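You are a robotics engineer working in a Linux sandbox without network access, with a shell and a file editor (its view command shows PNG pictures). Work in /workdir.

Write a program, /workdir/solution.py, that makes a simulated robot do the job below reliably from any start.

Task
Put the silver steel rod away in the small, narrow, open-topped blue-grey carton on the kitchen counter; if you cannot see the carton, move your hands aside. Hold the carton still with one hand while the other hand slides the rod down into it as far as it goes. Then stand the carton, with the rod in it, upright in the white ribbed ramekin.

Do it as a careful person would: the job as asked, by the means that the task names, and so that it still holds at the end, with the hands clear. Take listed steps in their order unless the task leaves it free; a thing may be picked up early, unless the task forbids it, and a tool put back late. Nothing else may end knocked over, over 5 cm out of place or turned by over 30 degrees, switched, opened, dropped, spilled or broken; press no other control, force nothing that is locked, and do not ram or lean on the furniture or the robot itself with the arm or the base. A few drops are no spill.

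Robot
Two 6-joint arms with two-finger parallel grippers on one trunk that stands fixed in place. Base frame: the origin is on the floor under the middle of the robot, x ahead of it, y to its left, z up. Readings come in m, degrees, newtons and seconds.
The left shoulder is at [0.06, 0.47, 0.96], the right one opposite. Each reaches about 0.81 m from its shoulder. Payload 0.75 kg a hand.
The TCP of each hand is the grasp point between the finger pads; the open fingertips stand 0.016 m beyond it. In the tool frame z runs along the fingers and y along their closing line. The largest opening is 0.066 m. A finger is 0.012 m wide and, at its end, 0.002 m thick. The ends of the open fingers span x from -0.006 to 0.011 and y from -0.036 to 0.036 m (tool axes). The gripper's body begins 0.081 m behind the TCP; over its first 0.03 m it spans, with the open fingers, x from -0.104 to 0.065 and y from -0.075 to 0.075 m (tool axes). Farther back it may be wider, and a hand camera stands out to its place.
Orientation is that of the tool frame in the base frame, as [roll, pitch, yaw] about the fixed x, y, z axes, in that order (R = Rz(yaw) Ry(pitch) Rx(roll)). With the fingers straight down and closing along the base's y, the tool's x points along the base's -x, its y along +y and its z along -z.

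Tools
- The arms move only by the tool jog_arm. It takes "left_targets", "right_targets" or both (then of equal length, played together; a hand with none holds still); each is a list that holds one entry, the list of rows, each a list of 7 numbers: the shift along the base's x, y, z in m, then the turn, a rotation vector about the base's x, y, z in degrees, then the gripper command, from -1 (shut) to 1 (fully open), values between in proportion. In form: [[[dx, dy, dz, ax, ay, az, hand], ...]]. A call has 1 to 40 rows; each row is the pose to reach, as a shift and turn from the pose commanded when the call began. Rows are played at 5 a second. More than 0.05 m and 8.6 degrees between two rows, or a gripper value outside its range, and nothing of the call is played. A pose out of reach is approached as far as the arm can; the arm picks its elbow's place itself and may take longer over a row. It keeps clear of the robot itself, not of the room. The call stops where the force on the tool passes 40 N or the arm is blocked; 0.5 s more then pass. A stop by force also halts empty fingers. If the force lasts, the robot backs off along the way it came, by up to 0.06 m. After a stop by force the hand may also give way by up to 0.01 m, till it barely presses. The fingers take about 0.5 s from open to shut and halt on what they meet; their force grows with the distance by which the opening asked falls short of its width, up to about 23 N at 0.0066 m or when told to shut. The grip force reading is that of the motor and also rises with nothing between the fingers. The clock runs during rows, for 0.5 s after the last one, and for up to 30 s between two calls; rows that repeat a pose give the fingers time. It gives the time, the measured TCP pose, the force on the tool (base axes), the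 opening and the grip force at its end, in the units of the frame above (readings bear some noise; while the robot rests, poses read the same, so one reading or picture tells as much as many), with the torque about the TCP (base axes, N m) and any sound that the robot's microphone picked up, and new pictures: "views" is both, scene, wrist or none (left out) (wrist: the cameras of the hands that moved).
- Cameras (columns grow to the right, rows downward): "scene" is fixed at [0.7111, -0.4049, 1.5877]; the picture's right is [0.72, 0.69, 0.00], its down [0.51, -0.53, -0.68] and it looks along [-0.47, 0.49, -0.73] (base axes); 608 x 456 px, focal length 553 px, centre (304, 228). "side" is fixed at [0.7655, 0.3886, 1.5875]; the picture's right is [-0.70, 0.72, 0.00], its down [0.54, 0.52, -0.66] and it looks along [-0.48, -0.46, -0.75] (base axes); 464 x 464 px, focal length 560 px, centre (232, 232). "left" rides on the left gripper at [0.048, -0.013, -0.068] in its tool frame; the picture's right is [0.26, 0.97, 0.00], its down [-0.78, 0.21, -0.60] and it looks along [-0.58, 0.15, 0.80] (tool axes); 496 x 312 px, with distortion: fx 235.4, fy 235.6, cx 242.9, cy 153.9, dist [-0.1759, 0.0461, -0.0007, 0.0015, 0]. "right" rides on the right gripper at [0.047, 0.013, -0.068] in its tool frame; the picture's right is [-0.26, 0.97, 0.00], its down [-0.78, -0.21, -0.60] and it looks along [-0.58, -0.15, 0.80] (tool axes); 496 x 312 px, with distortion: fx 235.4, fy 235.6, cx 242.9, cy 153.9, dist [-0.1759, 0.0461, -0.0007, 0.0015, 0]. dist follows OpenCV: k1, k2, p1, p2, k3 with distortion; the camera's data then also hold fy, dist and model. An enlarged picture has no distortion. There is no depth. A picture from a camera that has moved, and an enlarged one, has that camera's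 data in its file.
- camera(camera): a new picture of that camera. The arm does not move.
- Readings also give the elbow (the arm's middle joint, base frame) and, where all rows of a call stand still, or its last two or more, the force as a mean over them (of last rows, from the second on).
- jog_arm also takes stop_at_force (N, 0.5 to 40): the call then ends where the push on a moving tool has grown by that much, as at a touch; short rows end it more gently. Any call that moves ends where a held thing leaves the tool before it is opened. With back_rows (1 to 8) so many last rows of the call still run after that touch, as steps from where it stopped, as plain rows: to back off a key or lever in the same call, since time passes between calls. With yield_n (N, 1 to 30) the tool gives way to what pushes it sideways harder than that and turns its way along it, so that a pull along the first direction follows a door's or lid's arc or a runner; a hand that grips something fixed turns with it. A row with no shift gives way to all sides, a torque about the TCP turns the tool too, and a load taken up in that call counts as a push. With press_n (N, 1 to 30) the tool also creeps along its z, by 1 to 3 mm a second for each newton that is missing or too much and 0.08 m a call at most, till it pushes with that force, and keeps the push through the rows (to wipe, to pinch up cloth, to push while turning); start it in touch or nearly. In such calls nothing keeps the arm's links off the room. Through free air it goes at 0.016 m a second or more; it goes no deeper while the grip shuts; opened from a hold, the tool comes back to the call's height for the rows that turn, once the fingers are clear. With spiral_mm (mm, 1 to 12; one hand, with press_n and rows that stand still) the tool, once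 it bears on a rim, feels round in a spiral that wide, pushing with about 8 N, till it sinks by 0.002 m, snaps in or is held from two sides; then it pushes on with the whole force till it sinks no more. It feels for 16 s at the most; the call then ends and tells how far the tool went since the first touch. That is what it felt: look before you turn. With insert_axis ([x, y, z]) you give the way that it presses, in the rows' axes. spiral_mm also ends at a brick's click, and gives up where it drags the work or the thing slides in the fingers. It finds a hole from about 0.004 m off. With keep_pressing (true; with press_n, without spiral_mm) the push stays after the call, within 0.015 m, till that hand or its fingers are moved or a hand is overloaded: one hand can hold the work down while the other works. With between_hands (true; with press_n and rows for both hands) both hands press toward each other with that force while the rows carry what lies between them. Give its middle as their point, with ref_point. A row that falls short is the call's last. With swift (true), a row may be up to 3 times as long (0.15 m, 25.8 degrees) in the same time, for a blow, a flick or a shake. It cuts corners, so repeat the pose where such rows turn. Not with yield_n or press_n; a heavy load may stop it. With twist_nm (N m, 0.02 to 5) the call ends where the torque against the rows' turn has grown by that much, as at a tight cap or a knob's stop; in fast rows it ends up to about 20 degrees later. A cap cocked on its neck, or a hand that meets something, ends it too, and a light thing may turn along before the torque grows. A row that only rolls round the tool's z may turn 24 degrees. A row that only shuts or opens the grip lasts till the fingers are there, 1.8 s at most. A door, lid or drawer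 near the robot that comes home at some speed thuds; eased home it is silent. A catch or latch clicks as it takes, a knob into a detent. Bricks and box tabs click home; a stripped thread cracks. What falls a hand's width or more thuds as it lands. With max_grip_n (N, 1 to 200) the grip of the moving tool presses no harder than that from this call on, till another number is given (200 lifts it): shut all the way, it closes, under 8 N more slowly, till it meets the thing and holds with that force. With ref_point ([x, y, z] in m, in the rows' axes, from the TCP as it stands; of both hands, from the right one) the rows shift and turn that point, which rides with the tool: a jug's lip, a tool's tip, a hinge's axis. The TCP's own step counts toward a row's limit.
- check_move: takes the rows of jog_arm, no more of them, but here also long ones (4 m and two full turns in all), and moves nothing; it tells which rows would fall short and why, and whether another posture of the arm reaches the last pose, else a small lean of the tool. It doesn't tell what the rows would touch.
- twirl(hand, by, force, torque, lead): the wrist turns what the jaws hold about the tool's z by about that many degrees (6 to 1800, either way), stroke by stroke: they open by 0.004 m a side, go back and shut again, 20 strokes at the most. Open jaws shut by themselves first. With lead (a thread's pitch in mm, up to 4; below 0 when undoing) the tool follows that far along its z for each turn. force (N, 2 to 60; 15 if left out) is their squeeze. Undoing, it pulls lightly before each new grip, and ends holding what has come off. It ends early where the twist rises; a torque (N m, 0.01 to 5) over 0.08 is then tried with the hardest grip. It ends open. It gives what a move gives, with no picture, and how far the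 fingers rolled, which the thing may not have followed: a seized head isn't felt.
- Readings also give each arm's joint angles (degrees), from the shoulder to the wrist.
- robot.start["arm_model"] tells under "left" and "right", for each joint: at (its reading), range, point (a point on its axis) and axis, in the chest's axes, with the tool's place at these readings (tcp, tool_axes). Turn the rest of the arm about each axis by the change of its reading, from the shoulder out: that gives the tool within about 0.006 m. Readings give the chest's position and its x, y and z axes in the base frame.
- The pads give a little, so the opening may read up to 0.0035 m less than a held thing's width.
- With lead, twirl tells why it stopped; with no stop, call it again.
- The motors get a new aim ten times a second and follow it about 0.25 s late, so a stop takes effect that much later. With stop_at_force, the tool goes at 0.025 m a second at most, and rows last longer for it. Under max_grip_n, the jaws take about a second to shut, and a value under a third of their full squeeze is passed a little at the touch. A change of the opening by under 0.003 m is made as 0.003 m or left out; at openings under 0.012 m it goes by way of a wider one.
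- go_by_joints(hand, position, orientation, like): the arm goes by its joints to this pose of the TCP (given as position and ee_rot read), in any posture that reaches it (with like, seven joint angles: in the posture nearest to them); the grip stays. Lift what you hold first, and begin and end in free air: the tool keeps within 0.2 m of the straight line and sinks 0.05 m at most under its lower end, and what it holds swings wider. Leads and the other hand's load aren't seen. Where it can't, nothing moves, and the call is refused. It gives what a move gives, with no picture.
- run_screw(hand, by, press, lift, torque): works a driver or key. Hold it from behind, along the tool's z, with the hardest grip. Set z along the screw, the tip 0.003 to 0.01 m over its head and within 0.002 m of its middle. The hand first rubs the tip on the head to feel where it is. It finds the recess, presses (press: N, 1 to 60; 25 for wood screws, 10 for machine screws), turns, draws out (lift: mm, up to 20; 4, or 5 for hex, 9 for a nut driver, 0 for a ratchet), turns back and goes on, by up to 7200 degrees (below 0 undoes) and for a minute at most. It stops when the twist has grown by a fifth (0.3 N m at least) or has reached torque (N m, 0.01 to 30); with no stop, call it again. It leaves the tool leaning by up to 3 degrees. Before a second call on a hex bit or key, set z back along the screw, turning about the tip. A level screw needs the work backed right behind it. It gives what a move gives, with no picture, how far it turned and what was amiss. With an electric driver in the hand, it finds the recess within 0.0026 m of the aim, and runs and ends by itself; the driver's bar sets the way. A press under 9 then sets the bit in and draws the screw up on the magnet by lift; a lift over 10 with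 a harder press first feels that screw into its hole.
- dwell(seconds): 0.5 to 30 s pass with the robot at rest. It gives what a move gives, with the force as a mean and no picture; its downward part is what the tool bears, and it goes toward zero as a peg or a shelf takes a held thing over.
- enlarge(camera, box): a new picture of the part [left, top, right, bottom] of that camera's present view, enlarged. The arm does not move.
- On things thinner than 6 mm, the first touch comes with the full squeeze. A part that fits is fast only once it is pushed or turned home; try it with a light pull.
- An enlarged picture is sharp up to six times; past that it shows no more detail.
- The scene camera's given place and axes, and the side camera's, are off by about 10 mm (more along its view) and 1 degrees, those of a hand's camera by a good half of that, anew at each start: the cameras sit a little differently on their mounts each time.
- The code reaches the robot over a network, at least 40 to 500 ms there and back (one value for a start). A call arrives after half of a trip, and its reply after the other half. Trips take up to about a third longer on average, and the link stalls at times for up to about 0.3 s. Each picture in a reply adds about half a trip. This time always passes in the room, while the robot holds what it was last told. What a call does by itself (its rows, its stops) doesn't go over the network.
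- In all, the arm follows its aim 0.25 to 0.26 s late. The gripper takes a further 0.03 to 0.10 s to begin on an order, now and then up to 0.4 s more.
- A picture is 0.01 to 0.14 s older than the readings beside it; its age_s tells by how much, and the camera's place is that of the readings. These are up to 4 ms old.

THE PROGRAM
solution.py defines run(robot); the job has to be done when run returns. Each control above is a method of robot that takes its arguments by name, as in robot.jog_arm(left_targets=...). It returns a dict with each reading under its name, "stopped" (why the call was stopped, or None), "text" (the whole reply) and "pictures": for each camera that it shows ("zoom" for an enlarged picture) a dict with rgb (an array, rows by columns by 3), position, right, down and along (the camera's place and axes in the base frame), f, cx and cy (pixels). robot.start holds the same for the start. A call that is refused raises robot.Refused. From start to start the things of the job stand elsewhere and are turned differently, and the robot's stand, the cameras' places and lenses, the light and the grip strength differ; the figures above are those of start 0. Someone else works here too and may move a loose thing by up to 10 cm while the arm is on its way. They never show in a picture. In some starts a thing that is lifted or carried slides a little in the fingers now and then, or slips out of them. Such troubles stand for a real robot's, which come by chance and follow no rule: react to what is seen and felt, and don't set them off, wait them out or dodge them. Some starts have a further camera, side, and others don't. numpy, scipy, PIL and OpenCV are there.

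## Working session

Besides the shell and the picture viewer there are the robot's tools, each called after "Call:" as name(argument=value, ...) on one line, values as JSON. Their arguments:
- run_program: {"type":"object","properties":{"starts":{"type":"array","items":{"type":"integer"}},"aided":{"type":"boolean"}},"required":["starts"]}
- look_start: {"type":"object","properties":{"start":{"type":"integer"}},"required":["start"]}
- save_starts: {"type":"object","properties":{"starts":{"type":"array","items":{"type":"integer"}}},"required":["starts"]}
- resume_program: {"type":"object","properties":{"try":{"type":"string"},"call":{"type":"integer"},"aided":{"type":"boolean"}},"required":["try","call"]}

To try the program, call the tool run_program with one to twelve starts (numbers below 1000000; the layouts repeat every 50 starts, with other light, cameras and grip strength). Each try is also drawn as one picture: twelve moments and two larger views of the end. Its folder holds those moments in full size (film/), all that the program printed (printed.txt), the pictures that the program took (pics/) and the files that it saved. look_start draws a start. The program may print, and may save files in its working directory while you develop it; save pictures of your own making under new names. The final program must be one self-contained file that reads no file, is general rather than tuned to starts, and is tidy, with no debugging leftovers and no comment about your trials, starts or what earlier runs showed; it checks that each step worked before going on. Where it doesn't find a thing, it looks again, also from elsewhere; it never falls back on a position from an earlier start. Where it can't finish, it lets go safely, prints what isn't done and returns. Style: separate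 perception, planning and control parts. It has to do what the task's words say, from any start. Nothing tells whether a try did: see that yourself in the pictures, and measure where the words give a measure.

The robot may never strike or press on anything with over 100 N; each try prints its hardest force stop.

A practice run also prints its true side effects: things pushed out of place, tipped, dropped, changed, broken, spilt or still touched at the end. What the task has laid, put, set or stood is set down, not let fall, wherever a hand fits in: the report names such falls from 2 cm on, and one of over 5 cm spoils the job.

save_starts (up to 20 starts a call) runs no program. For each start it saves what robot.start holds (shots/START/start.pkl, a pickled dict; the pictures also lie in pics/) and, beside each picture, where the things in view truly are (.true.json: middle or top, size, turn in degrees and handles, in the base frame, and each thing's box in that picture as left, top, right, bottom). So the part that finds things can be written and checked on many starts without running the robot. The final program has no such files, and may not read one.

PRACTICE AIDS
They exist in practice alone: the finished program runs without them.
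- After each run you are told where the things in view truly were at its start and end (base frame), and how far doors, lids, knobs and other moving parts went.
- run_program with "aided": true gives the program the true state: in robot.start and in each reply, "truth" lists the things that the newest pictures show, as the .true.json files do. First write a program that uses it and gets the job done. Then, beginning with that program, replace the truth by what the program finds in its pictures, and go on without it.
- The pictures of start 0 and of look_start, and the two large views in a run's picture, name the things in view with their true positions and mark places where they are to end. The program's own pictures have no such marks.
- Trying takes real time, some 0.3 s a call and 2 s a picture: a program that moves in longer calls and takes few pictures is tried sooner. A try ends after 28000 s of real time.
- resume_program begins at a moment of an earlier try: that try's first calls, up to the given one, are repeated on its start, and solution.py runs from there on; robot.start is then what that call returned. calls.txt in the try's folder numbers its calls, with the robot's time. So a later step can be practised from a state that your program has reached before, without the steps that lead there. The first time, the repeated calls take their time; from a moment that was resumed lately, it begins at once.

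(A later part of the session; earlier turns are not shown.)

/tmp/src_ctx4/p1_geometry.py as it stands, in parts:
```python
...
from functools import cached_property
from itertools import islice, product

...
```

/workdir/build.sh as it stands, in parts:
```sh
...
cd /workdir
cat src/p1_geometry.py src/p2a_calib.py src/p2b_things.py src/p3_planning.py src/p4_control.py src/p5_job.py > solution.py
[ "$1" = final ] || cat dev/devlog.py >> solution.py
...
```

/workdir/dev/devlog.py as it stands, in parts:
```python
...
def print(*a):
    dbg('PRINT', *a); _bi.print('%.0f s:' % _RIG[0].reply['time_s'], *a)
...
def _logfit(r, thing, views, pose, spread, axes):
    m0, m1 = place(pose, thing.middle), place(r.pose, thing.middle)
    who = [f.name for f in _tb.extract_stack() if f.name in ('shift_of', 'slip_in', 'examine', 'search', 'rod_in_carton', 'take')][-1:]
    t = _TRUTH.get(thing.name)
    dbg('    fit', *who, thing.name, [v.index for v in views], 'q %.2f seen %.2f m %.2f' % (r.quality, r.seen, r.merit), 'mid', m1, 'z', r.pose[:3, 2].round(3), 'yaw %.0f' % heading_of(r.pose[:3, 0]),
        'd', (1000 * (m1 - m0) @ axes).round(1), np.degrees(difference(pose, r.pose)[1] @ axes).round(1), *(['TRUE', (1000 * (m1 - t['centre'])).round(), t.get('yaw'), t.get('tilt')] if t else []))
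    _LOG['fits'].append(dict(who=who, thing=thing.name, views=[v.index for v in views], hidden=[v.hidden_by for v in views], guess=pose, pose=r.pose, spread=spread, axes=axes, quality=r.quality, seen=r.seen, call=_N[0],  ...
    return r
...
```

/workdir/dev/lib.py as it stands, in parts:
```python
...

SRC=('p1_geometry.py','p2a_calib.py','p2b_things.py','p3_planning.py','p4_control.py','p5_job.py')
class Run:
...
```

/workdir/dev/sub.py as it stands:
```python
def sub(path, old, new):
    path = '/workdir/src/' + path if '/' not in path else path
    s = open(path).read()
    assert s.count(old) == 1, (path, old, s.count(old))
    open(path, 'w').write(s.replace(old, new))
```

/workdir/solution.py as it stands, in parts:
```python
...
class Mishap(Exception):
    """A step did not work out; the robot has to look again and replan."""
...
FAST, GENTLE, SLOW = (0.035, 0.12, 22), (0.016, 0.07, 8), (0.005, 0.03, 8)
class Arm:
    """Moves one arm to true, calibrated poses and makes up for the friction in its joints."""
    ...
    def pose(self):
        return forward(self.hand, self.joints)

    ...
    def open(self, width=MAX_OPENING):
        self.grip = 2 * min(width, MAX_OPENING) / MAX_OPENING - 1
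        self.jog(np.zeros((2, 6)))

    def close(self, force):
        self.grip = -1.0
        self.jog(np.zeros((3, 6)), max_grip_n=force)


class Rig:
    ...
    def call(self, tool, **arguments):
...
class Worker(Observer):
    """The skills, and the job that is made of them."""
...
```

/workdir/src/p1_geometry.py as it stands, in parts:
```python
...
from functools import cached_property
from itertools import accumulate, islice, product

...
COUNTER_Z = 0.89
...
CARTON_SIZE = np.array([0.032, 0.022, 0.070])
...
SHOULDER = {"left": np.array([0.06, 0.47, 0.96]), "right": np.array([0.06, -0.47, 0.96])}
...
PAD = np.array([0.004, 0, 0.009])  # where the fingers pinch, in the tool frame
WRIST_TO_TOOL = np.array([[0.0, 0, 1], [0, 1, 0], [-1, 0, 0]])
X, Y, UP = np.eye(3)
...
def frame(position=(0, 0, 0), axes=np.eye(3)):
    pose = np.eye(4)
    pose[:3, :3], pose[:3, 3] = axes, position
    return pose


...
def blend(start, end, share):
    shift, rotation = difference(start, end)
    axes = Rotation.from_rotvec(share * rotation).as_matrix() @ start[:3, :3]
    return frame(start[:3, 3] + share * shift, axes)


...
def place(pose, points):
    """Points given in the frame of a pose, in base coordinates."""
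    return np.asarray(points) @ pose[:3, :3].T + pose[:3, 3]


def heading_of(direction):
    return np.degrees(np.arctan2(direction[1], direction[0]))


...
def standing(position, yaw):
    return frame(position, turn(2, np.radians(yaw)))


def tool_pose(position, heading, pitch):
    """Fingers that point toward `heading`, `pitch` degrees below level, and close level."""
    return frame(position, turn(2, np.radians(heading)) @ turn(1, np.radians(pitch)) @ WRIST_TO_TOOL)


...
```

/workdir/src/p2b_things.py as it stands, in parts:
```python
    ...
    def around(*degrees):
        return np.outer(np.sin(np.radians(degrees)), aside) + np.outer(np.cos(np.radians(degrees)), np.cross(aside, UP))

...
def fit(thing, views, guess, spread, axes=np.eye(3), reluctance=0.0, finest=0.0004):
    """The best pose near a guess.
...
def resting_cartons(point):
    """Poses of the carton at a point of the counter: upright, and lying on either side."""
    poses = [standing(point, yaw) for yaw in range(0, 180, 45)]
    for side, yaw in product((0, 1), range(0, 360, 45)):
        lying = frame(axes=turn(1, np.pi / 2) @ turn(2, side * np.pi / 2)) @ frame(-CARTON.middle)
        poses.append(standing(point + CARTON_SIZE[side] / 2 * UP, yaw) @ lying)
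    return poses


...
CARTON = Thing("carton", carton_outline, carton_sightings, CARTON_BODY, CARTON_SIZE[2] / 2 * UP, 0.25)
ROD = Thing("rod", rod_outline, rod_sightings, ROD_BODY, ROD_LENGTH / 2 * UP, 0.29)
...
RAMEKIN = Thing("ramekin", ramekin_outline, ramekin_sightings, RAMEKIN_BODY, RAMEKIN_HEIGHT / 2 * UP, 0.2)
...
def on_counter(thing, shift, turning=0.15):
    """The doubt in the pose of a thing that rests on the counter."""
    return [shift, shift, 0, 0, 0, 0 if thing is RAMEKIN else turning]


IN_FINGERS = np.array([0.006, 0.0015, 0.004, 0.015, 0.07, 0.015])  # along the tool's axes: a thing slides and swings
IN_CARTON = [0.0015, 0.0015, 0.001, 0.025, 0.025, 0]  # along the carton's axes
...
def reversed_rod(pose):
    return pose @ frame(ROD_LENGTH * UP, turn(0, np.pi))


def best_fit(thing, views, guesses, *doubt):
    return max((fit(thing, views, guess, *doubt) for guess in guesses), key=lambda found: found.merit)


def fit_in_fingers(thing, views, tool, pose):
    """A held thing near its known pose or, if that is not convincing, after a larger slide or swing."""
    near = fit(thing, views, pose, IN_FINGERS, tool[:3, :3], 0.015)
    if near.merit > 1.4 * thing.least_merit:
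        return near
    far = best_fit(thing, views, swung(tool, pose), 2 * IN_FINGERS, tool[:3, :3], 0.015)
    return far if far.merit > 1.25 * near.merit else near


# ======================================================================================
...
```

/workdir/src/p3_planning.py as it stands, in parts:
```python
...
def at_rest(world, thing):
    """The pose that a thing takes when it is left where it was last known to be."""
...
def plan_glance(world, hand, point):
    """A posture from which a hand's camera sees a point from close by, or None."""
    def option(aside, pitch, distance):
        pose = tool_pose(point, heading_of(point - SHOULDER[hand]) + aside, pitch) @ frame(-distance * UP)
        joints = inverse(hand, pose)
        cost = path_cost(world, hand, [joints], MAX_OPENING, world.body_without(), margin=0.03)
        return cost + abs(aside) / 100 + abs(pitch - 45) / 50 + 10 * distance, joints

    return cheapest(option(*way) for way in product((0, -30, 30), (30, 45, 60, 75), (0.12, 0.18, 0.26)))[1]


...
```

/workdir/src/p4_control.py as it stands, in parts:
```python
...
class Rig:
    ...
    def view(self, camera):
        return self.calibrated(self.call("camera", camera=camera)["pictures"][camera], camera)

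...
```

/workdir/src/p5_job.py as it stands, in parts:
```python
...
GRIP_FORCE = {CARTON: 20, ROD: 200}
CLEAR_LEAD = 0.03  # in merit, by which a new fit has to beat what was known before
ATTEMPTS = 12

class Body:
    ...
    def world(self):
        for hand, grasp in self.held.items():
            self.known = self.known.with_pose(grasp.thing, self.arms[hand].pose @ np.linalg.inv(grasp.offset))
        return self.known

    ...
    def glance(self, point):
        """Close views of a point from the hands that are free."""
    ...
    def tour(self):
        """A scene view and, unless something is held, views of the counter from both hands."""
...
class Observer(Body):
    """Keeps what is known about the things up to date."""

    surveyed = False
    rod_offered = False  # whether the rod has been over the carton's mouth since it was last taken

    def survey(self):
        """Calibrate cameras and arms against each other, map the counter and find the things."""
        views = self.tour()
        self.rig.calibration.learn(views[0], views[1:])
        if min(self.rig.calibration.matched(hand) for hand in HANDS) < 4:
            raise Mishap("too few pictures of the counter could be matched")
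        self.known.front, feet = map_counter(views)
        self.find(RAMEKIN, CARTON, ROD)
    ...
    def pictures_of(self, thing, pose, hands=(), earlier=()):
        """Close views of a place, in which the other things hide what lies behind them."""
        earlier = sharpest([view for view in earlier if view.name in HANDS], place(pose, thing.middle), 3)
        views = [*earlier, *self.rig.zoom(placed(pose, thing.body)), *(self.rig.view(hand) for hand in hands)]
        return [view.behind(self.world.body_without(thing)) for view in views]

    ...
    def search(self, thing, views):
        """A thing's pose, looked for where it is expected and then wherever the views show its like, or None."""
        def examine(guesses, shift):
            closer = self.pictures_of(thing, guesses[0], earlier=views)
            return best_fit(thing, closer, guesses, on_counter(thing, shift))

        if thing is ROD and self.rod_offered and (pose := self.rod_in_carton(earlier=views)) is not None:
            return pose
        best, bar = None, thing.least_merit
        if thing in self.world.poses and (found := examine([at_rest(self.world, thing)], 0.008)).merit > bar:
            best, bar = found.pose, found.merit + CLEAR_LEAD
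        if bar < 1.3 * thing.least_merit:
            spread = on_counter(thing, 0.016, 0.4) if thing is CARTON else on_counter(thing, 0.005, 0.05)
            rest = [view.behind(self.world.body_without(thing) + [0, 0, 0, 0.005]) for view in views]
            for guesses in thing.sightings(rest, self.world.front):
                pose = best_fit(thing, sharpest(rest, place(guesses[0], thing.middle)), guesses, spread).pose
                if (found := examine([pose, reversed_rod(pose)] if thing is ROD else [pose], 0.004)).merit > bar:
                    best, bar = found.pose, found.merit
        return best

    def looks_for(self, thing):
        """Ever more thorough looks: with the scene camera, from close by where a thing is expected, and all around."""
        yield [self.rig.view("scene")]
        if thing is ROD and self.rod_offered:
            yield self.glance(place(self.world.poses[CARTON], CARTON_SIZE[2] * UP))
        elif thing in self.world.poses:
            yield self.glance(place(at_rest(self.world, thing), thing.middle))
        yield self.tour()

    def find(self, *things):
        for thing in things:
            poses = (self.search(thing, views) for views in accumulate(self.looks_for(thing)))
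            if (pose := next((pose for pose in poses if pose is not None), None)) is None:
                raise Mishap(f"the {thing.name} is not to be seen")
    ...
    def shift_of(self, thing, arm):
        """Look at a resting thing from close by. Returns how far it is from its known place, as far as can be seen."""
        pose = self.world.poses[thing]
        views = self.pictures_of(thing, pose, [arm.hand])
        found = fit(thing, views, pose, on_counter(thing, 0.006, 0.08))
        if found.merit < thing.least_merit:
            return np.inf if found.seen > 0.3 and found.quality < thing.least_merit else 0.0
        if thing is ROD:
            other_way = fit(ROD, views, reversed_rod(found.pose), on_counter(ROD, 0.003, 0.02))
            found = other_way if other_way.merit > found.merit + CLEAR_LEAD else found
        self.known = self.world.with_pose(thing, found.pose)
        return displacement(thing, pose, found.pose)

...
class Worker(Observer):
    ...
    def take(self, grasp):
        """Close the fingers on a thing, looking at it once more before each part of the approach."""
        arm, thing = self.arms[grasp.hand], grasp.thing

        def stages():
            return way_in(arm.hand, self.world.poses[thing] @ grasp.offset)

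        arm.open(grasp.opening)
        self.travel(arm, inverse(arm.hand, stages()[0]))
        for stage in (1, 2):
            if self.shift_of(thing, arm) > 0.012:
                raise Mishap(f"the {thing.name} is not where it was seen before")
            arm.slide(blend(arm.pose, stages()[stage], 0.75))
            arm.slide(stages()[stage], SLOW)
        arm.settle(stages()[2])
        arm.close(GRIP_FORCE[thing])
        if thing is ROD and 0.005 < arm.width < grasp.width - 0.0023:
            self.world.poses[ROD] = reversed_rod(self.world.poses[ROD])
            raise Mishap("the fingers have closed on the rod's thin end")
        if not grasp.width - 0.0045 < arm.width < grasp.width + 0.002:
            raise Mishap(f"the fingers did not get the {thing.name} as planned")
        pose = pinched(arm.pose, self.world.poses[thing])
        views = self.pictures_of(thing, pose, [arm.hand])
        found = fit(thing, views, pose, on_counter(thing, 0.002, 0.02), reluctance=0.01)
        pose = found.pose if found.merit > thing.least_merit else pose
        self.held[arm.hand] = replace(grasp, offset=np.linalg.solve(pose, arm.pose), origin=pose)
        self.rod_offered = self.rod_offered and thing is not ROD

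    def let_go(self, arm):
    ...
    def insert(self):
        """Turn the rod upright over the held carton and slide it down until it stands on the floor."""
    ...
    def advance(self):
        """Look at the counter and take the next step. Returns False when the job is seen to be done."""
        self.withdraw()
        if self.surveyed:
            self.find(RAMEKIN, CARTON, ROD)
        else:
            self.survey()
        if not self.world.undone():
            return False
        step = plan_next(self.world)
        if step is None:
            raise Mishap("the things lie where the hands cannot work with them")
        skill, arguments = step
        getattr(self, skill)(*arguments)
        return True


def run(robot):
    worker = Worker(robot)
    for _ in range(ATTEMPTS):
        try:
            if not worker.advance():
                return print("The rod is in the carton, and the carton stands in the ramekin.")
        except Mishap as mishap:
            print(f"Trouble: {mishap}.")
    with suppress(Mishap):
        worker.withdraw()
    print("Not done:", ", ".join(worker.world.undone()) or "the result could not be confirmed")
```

```bash
cd /workdir && cp -r src /tmp/src_019 && cat > /tmp/e.py <<'EOF'
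import sys; sys.path.insert(0,'/workdir/dev')
from sub import sub
P='p2b_things.py'
sub(P,'''    poses = [standing(point, yaw) for yaw in range(0, 180, 45)]
    for side, yaw''','''    point = np.array([*point[:2], COUNTER_Z])
    poses = [standing(point, yaw) for yaw in range(0, 180, 45)]
    for side, yaw''')
sub(P,'''def best_fit(thing, views, guesses, *doubt):
    return max((fit(thing, views, guess, *doubt) for guess in guesses), key=lambda found: found.merit)
''','''def best_fit(thing, views, guesses, *doubt):
    return max((fit(thing, views, guess, *doubt) for guess in guesses), key=lambda found: found.merit)


def fit_at_rest(thing, views, pose, shift, lead=CLEAR_LEAD):
    """A resting thing near a pose, or in another way there that looks much like it and fits better by `lead`."""
    found = fit(thing, views, pose, on_counter(thing, shift))
    if thing is RAMEKIN:
        return found
    rivals = [reversed_rod(found.pose)] if thing is ROD else resting_cartons(place(found.pose, CARTON.middle))
    rival = best_fit(thing, views, rivals, rough_doubt(thing))
    return rival if rival.merit > found.merit + lead else found
''')
sub(P,'''IN_FINGERS = np.array(''','''def rough_doubt(thing):
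    """The doubt in the poses that a sighting suggests."""
    return on_counter(thing, 0.016, 0.4) if thing is CARTON else on_counter(thing, 0.005, 0.05)


CLEAR_LEAD = 0.03  # in merit, by which a new fit has to beat what was known before
IN_FINGERS = np.array(''')
P='p5_job.py'
sub(P,'''CLEAR_LEAD = 0.03  # in merit, by which a new fit has to beat what was known before
ATTEMPTS = 12''','ATTEMPTS = 20')
sub(P,'''    rod_offered = False  # whether the rod has been over the carton's mouth since it was last taken
''','''    rod_offered = False  # whether the rod has been brought to the carton, and so may be in it
    wary = False  # whether something has gone wrong since the last look
''')
sub(P,'''        def examine(guesses, shift):
            closer = self.pictures_of(thing, guesses[0], earlier=views)
            return best_fit(thing, closer, guesses, on_counter(thing, shift))
''','''        def examine(guess, shift, lead):
            return fit_at_rest(thing, self.pictures_of(thing, guess, earlier=views), guess, shift, lead)
''')
sub(P,'''examine([at_rest(self.world, thing)], 0.008)).merit > bar:''','''examine(at_rest(self.world, thing), 0.008, CLEAR_LEAD)).merit > bar:''')
sub(P,'''            spread = on_counter(thing, 0.016, 0.4) if thing is CARTON else on_counter(thing, 0.005, 0.05)
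''','')
sub(P,'''guesses, spread).pose
                if (found := examine([pose, reversed_rod(pose)] if thing is ROD else [pose], 0.004)).merit > bar:''','''guesses, rough_doubt(thing)).pose
                if (found := examine(pose, 0.004, 0)).merit > bar:''')
sub(P,'''        """Ever more thorough looks: with the scene camera, from close by where a thing is expected, and all around."""
        yield [self.rig.view("scene")]
        if thing is ROD and self.rod_offered:
            yield self.glance(place(self.world.poses[CARTON], CARTON_SIZE[2] * UP))
        elif thing in self.world.poses:
            yield self.glance(place(at_rest(self.world, thing), thing.middle))
        yield self.tour()

    def find(self, *things):
        for thing in things:
            poses = (self.search(thing, views) for views in accumulate(self.looks_for(thing)))
''','''        """Ever more views: from the scene camera, from close by where a thing is expected, and from all around."""
        views = [self.rig.view("scene")]
        if not (thing is CARTON and self.wary):  # from a single viewpoint, a fallen carton may seem to stand
            yield views
        if thing is ROD and self.rod_offered:
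            yield (views := views + self.glance(place(self.world.poses[CARTON], CARTON_SIZE[2] * UP)))
        elif thing in self.world.poses:
            yield (views := views + self.glance(place(at_rest(self.world, thing), thing.middle)))
        yield views + self.tour()

    def find(self, *things):
        """Locate resting things, looking as thoroughly as it takes."""
        for thing in things:
            poses = (self.search(thing, views) for views in self.looks_for(thing))
''')
sub(P,'''        found = fit(thing, views, pose, on_counter(thing, 0.006, 0.08))
''','''        found = fit_at_rest(thing, views, pose, 0.006)
''')
sub(P,'''        if thing is ROD:
            other_way = fit(ROD, views, reversed_rod(found.pose), on_counter(ROD, 0.003, 0.02))
            found = other_way if other_way.merit > found.merit + CLEAR_LEAD else found
''','')
sub(P,'''        self.rod_offered = self.rod_offered and thing is not ROD
''','')
sub(P,'''            self.survey()
        if not''','''            self.survey()
        self.wary = False
        if not''')
sub(P,'''            print(f"Trouble: {mishap}.")
''','''            print(f"Trouble: {mishap}.")
            worker.wary = True
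''')
sub('p1_geometry.py','import accumulate, islice','import islice')
EOF
python /tmp/e.py; cat dev/t44.py
```

```text
import sys; sys.path.insert(0,'dev')
from t23 import *
for s in range(0,40,3):
    w=world(s); w=w.with_pose(S.CARTON,S.standing(w.poses[S.RAMEKIN][:3,3]+[0,0,.008],0)); w.poses[S.ROD]=S.rod_in_carton(w.poses[S.CARTON],0)
    P=S.place(w.poses[S.CARTON],2*S.CARTON.middle); out=[]
    for h in S.HANDS:
        q=S.plan_glance(w,h,P)
        if q is None: out.append('none'); continue
        T=S.forward(h,q); r=S.route(w,h,S.PARKED[h],q,.066,w.body_without())
        out.append('%s d%.2f p%.0f %s legs %s'%(h,np.linalg.norm(T[:3,3]-P),np.degrees(np.arcsin(-T[2,2])),np.degrees(q).round(),r and len(r)))
    print(s,P.round(2),out)
```

```bash
cd /workdir && cat > /tmp/e.py <<'EOF'
import sys; sys.path.insert(0,'/workdir/dev')
from sub import sub
P='p3_planning.py'
sub(P,'''        pose = tool_pose(point, heading_of(point - SHOULDER[hand]) + aside, pitch) @ frame(-distance * UP)
''','''        pose = tool_pose(point, heading_of(point - SHOULDER[hand]) + aside, pitch) @ frame(-distance * LINE_OF_SIGHT)
''')
sub(P,'abs(pitch - 45) / 50','abs(pitch - 60) / 50')
sub(P,'(30, 45, 60, 75), (0.12','(30, 45, 60, 75, 90), (0.12')
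sub('p1_geometry.py','''WRIST_TO_TOOL =''','''LINE_OF_SIGHT = np.array([-0.3, 0, 1])  # from the TCP, in the tool frame: where the hand's camera sees best
WRIST_TO_TOOL =''')
sub('/workdir/dev/devlog.py',"('shift_of', 'slip_in', 'examine', 'search', 'rod_in_carton', 'take')","('shift_of', 'slip_in', 'examine', 'search', 'rod_in_carton', 'take')")
EOF
python /tmp/e.py; python dev/t44.py
cat > dev/drop.py <<'EOF'

# ---- practice only: let the carton go once on its way to the ramekin ----
_DROP = {'armed': False, 'done': False}
_carry = Worker.carry
def _cy(self, arm, goals, target=None):
    _DROP['armed'], _DROP['n'] = bool(target) and not _DROP['done'], 0
    try: return _carry(self, arm, goals, target)
    finally: _DROP['armed'] = False
Worker.carry = _cy
_slide = Arm.slide
def _sl(self, pose, pace=GENTLE):
    if _DROP['armed']:
        _DROP['n'] += 1
        if _DROP['n'] == 2:
            rnd = np.random.default_rng(int(abs(self.pose[0, 3]) * 1e7))
            short = rnd.choice(DROP_AT)
            _slide(self, blend(self.pose, pose, max(0, 1 - short / np.linalg.norm(pose[:3, 3] - self.pose[:3, 3]))), pace)
            _DROP['armed'], _DROP['done'] = False, True
            w = self.width
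            self.open(w + 0.006); self.rig.call('dwell', seconds=1); self.close(20)
            raise Mishap('FORCED DROP %.3f short of the goal' % short)
    return _slide(self, pose, pace)
Arm.slide = _sl
EOF
./build.sh && cat dev/drop.py >> solution.py && echo "DROP_AT = [0.0, 0.012, 0.022, 0.03, 0.04, 0.05, 0.065, 0.08]" >> solution.py && sed -i 's/^ATTEMPTS = 20/ATTEMPTS = 6/' solution.py
```

```text
0 [ 0.42 -0.15  0.97] ['left d0.13 p45 [-60. -55.  64.  -0.  37.   0.] legs 1', 'right d0.13 p60 [ 41. -92.  99.   0.  53.  -0.] legs 1']
3 [ 0.52 -0.18  0.97] ['left d0.19 p45 [-55. -51.  50.  -0.  45.  -0.] legs 1', 'right d0.13 p60 [ 32. -79.  86.  -0.  54.   0.] legs 1']
6 [ 0.5  -0.17  0.97] ['left d0.13 p45 [-56. -43.  44.   0.  45.   0.] legs 1', 'right d0.13 p60 [ 35. -83.  90.  -0.  53.   0.] legs 1']
9 [ 0.54 -0.06  0.97] ['left d0.13 p45 [-48. -58.  68.   0.  35.  -0.] legs 1', 'right d0.13 p60 [ 41. -63.  64.  -0.  59.   0.] legs 1']
12 [ 0.56 -0.27  0.97] ['left d0.19 p30 [-56. -37.  44.  -0.  23.   0.] legs 1', 'right d0.13 p60 [ 21. -80.  87.   0.  53.  -0.] legs 1']
15 [ 0.48 -0.25  0.97] ['left d0.13 p30 [-60. -38.  47.   0.  20.   0.] legs 1', 'right d0.13 p60 [ 28. -93. 101.   0.  53.  -0.] legs 1']
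18 [ 0.33 -0.01  0.97] ['left d0.13 p60 [-61. -79.  85.  -0.  54.  -0.] legs 1', 'right d0.13 p60 [ 60. -82.  89.   0.  53.  -0.] legs 1']
21 [ 0.53 -0.26  0.97] ['left d0.27 p45 [-57. -52.  44.   0.  52.   0.] legs 1', 'right d0.13 p60 [ 24. -86.  93.   0.  53.  -0.] legs 1']
24 [ 0.39 -0.23  0.97] ['left d0.13 p45 [-65. -43.  43.   0.  45.  -0.] legs 1', 'right d0.13 p60 [  36. -106.  111.    0.   55.   -0.] legs 1']
27 [ 0.55 -0.23  0.97] ['left d0.27 p45 [-55. -55.  49.  -0.  50.   0.] legs 1', 'right d0.13 p60 [ 26. -80.  86.   0.  54.  -0.] legs 1']
30 [ 0.48 -0.14  0.97] ['left d0.13 p45 [-56. -51.  57.  -0.  39.   0.] legs 1', 'right d0.13 p60 [ 38. -82.  89.  -0.  53.   0.] legs 1']
33 [ 0.49 -0.2   0.97] ['left d0.19 p45 [-58. -52.  52.  -0.  45.   0.] legs 1', 'right d0.13 p60 [ 32. -87.  95.   0.  53.  -0.] legs 1']
36 [ 0.51 -0.23  0.97] ['left d0.13 p30 [-57. -38.  48.  -0.  20.   0.] legs 1', 'right d0.13 p60 [ 28. -85.  92.  -0.  53.  -0.] legs 1']
39 [ 0.53 -0.17  0.97] ['left d0.19 p45 [-54. -53.  55.  -0.  44.   0.] legs 1', 'right d0.13 p60 [ 33. -77.  83.   0.  54.  -0.] legs 1']
1792 solution.py
```

Call:
run_program(starts=[57,58,59,60,61,62,63,64], aided=true)

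```text
start 57: the program ran to its end; ended at 373 s after 184 calls; force stops 0; side effects: eyelet setters carton was dropped, not set down; picture: runs/020_start57/film.png
truly, at the start (base frame, m): eyelet setter middle [0.39, 0.25, 0.895], turned -90.0 degrees; open eyelet setter carton middle [0.575, 0.121, 0.925], turned -73.0 degrees; eyelet setters carton top [0.575, 0.121, 0.894], turned -73.0 degrees; ramekin middle [0.562, -0.094, 0.913], turned -58.0 degrees
truly, at the end (base frame, m): eyelet setter middle [0.56, -0.08, 0.962], turned 143.0 degrees; open eyelet setter carton middle [0.556, -0.086, 0.933], turned -119.0 degrees; eyelet setters carton top [0.556, -0.086, 0.902], turned -119.0 degrees; ramekin middle [0.562, -0.094, 0.913], turned -58.0 degrees; tea towel middle [0.568, -0.7, 0.893], its own corners [[0.454, -0.867, 0.891], [0.459, -0.865, 0.893], [0.458, -0.859, 0.894], [0.458, -0.854, 0.896]], 27% lying open
325 s: Trouble: FORCED DROP 0.012 short of the goal.
369 s: The rod is in the carton, and the carton stands in the ramekin.

start 58: the program ran to its end; ended at 766 s after 336 calls; force stops 0; side effects: eyelet setters carton tipped; picture: runs/020_start58/film.png
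truly, at the start (base frame, m): eyelet setter middle [0.34, 0.2, 0.895], turned -90.0 degrees; open eyelet setter carton middle [0.496, 0.213, 0.925], turned 136.0 degrees; eyelet setters carton top [0.496, 0.213, 0.894], turned 136.0 degrees; ramekin middle [0.34, -0.21, 0.913], turned 2.0 degrees; glue bottle middle [0.65, -0.4, 0.977], turned -90.0 degrees; tea towel middle [0.518, -0.75, 0.893], its own corners [[0.404, -0.917, 0.891], [0.409, -0.915, 0.893], [0.408, -0.908, 0.894], [0.408, -0.904, 0.896]], 27% lying open
truly, at the end (base frame, m): eyelet setter middle [0.342, 0.012, 0.896], turned 90.0 degrees; open eyelet setter carton middle [0.475, -0.006, 0.906], turned 69.0 degrees; eyelet setters carton top [0.483, 0.024, 0.906], turned 69.0 degrees; ramekin middle [0.34, -0.21, 0.913], turned 2.0 degrees; tea towel middle [0.518, -0.75, 0.893], its own corners [[0.404, -0.917, 0.891], [0.409, -0.915, 0.893], [0.408, -0.908, 0.894], [0.408, -0.904, 0.896]], 27% lying open
truly, parts that move: left beige cupboard door turns from 0 (shut) to 100 (open) degrees: 0 at the start, 0 to 0 on the way, 0 at the end; right beige cupboard door turns from 0 (shut) to 100 (open) degrees: 0 at the start, 0 to 0 on the way, 0 at the end
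374 s: Trouble: FORCED DROP 0.065 short of the goal.
489 s: Trouble: the carton did not touch down where it should.
753 s: Trouble: the things lie where the hands cannot work with them.
753 s: Not done: the rod is not in the carton, the carton does not stand upright in the ramekin

start 59: the program ran to its end; ended at 373 s after 180 calls; force stops 0; side effects: none; picture: runs/020_start59/film.png
truly, at the start (base frame, m): eyelet setter middle [0.39, 0.25, 0.895], turned -90.0 degrees; open eyelet setter carton middle [0.557, 0.118, 0.925], turned -46.0 degrees; eyelet setters carton top [0.557, 0.118, 0.894], turned -46.0 degrees; ramekin middle [0.536, -0.056, 0.913], turned -84.0 degrees
truly, at the end (base frame, m): eyelet setter middle [0.53, -0.039, 0.962], turned 173.0 degrees; open eyelet setter carton middle [0.529, -0.046, 0.933], turned -95.0 degrees; eyelet setters carton top [0.529, -0.046, 0.902], turned -95.0 degrees; ramekin middle [0.536, -0.056, 0.913], turned -84.0 degrees; tea towel middle [0.568, -0.7, 0.893], its own corners [[0.454, -0.867, 0.891], [0.459, -0.865, 0.893], [0.458, -0.858, 0.894], [0.458, -0.854, 0.896]], 27% lying open
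325 s: Trouble: FORCED DROP 0.012 short of the goal.
369 s: The rod is in the carton, and the carton stands in the ramekin.

start 60: the program ran to its end; ended at 772 s after 362 calls; force stops 0; side effects: none; picture: runs/020_start60/film.png
truly, at the start (base frame, m): eyelet setter middle [0.39, 0.15, 0.895], turned -90.0 degrees; open eyelet setter carton middle [0.602, 0.044, 0.925], turned 23.0 degrees; eyelet setters carton top [0.602, 0.044, 0.894], turned 23.0 degrees; ramekin middle [0.363, -0.177, 0.913], turned 90.0 degrees
truly, at the end (base frame, m): eyelet setter middle [0.364, -0.183, 0.96], turned -15.0 degrees; open eyelet setter carton middle [0.363, -0.178, 0.933], turned -97.0 degrees; eyelet setters carton top [0.363, -0.178, 0.902], turned -97.0 degrees; ramekin middle [0.363, -0.177, 0.913], turned 90.0 degrees
truly, parts that move: right beige cupboard door turns from 0 (shut) to 100 (open) degrees: 0 at the start, 0 to 0 on the way, 0 at the end
162 s: Trouble: the fingers did not get the carton as planned.
350 s: Trouble: the left arm was stopped: stopped in row 7 (left hand): the held thing left the tool; the commanded pose is now the measured one.
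546 s: Trouble: FORCED DROP 0.040 short of the goal.
772 s: Not done: the result could not be confirmed

start 61: the program ran to its end; ended at 848 s after 396 calls; force stops 0; side effects: eyelet setters carton tipped; eyelet setters carton was dropped, not set down; picture: runs/020_start61/film.png
truly, at the start (base frame, m): eyelet setter middle [0.34, 0.25, 0.895], turned -90.0 degrees; open eyelet setter carton middle [0.332, 0.063, 0.925], turned -102.0 degrees; eyelet setters carton top [0.332, 0.063, 0.894], turned -102.0 degrees; ramekin middle [0.563, -0.141, 0.913], turned -34.0 degrees
truly, at the end (base frame, m): eyelet setter middle [0.582, -0.033, 0.897], turned 109.0 degrees; open eyelet setter carton middle [0.533, -0.053, 0.906], turned -121.0 degrees; eyelet setters carton top [0.505, -0.065, 0.906], turned -121.0 degrees; ramekin middle [0.563, -0.141, 0.913], turned -34.0 degrees; tea towel middle [0.518, -0.7, 0.893], its own corners [[0.404, -0.867, 0.891], [0.409, -0.865, 0.893], [0.408, -0.858, 0.894], [0.408, -0.854, 0.896]], 27% lying open
172 s: Trouble: the rod is not where it was seen before.
268 s: Trouble: the rod is not where it was seen before.
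387 s: Trouble: the left arm was stopped: stopped in row 9 (left hand): the held thing left the tool; the commanded pose is now the measured one.
500 s: Trouble: the left arm was stopped: stopped in row 5 (left hand): the held thing left the tool; the commanded pose is now the measured one.
720 s: Trouble: the right arm was stopped: stopped in row 10 (right hand): the held thing left the tool; the commanded pose is now the measured one.
834 s: Trouble: FORCED DROP 0.065 short of the goal.
848 s: Not done: the carton does not stand upright in the ramekin

start 62: the program ran to its end; ended at 666 s after 338 calls; force stops 0; side effects: eyelet setters carton tipped; picture: runs/020_start62/film.png
truly, at the start (base frame, m): eyelet setter middle [0.44, 0.2, 0.895], turned -90.0 degrees; open eyelet setter carton middle [0.654, 0.046, 0.925], turned 147.0 degrees; eyelet setters carton top [0.654, 0.046, 0.894], turned 147.0 degrees; ramekin middle [0.565, -0.272, 0.913], turned 69.0 degrees
truly, at the end (base frame, m): eyelet setter middle [0.499, -0.033, 0.897], turned 17.0 degrees; open eyelet setter carton middle [0.486, 0.01, 0.906], turned -93.0 degrees; eyelet setters carton top [0.476, 0.039, 0.906], turned -93.0 degrees; ramekin middle [0.565, -0.272, 0.913], turned 69.0 degrees
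244 s: Trouble: the rod is not where it was seen before.
482 s: Trouble: the left arm was stopped: stopped in row 9 (left hand): the held thing left the tool; the commanded pose is now the measured one.
653 s: Trouble: the right arm was stopped: stopped in row 7 (right hand): the held thing left the tool; the commanded pose is now the measured one.
666 s: Not done: the carton does not stand upright in the ramekin

start 63: the program ran to its end; ended at 970 s after 365 calls; force stops 0; side effects: eyelet setters carton was dropped, not set down; picture: runs/020_start63/film.png
truly, at the start (base frame, m): eyelet setter middle [0.39, 0.2, 0.895], turned -90.0 degrees; open eyelet setter carton middle [0.589, -0.016, 0.925], turned -26.0 degrees; eyelet setters carton top [0.589, -0.016, 0.894], turned -26.0 degrees; ramekin middle [0.571, -0.18, 0.913], turned 72.0 degrees
truly, at the end (base frame, m): eyelet setter middle [0.537, -0.137, 0.954], turned 171.0 degrees; open eyelet setter carton middle [0.539, -0.122, 0.928], turned -90.0 degrees; eyelet setters carton top [0.539, -0.115, 0.898], turned -90.0 degrees; ramekin middle [0.571, -0.18, 0.913], turned 72.0 degrees; tea towel middle [0.568, -0.75, 0.893], its own corners [[0.454, -0.917, 0.891], [0.459, -0.915, 0.893], [0.458, -0.909, 0.894], [0.458, -0.904, 0.896]], 27% lying open
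254 s: Trouble: the rod is not where it was seen before.
446 s: Trouble: FORCED DROP 0.065 short of the goal.
594 s: Trouble: the carton is not to be seen.
767 s: Trouble: the carton is not to be seen.
936 s: Trouble: the carton is not to be seen.
936 s: Not done: the carton does not stand upright in the ramekin

start 64: the program ran to its end; ended at 686 s after 316 calls; force stops 0; side effects: eyelet setters carton tipped; picture: runs/020_start64/film.png
truly, at the start (base frame, m): eyelet setter middle [0.44, 0.25, 0.895], turned -90.0 degrees; open eyelet setter carton middle [0.682, 0.15, 0.925], turned 126.0 degrees; eyelet setters carton top [0.682, 0.15, 0.894], turned 126.0 degrees; ramekin middle [0.463, -0.193, 0.913], turned 175.0 degrees
truly, at the end (base frame, m): eyelet setter middle [0.485, -0.043, 0.897], turned 4.0 degrees; open eyelet setter carton middle [0.487, -0.097, 0.906], turned -74.0 degrees; eyelet setters carton top [0.485, -0.128, 0.906], turned -74.0 degrees; ramekin middle [0.463, -0.193, 0.913], turned 175.0 degrees
truly, parts that move: right beige cupboard door turns from 0 (shut) to 100 (open) degrees: 0 at the start, 0 to 0 on the way, 0 at the end
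244 s: Trouble: the rod is not where it was seen before.
444 s: Trouble: FORCED DROP 0.050 short of the goal.
517 s: Trouble: there is no way to carry the carton.
595 s: Trouble: there is no way to carry the carton.
673 s: Trouble: there is no way to carry the carton.
686 s: Not done: the carton does not stand upright in the ramekin
```

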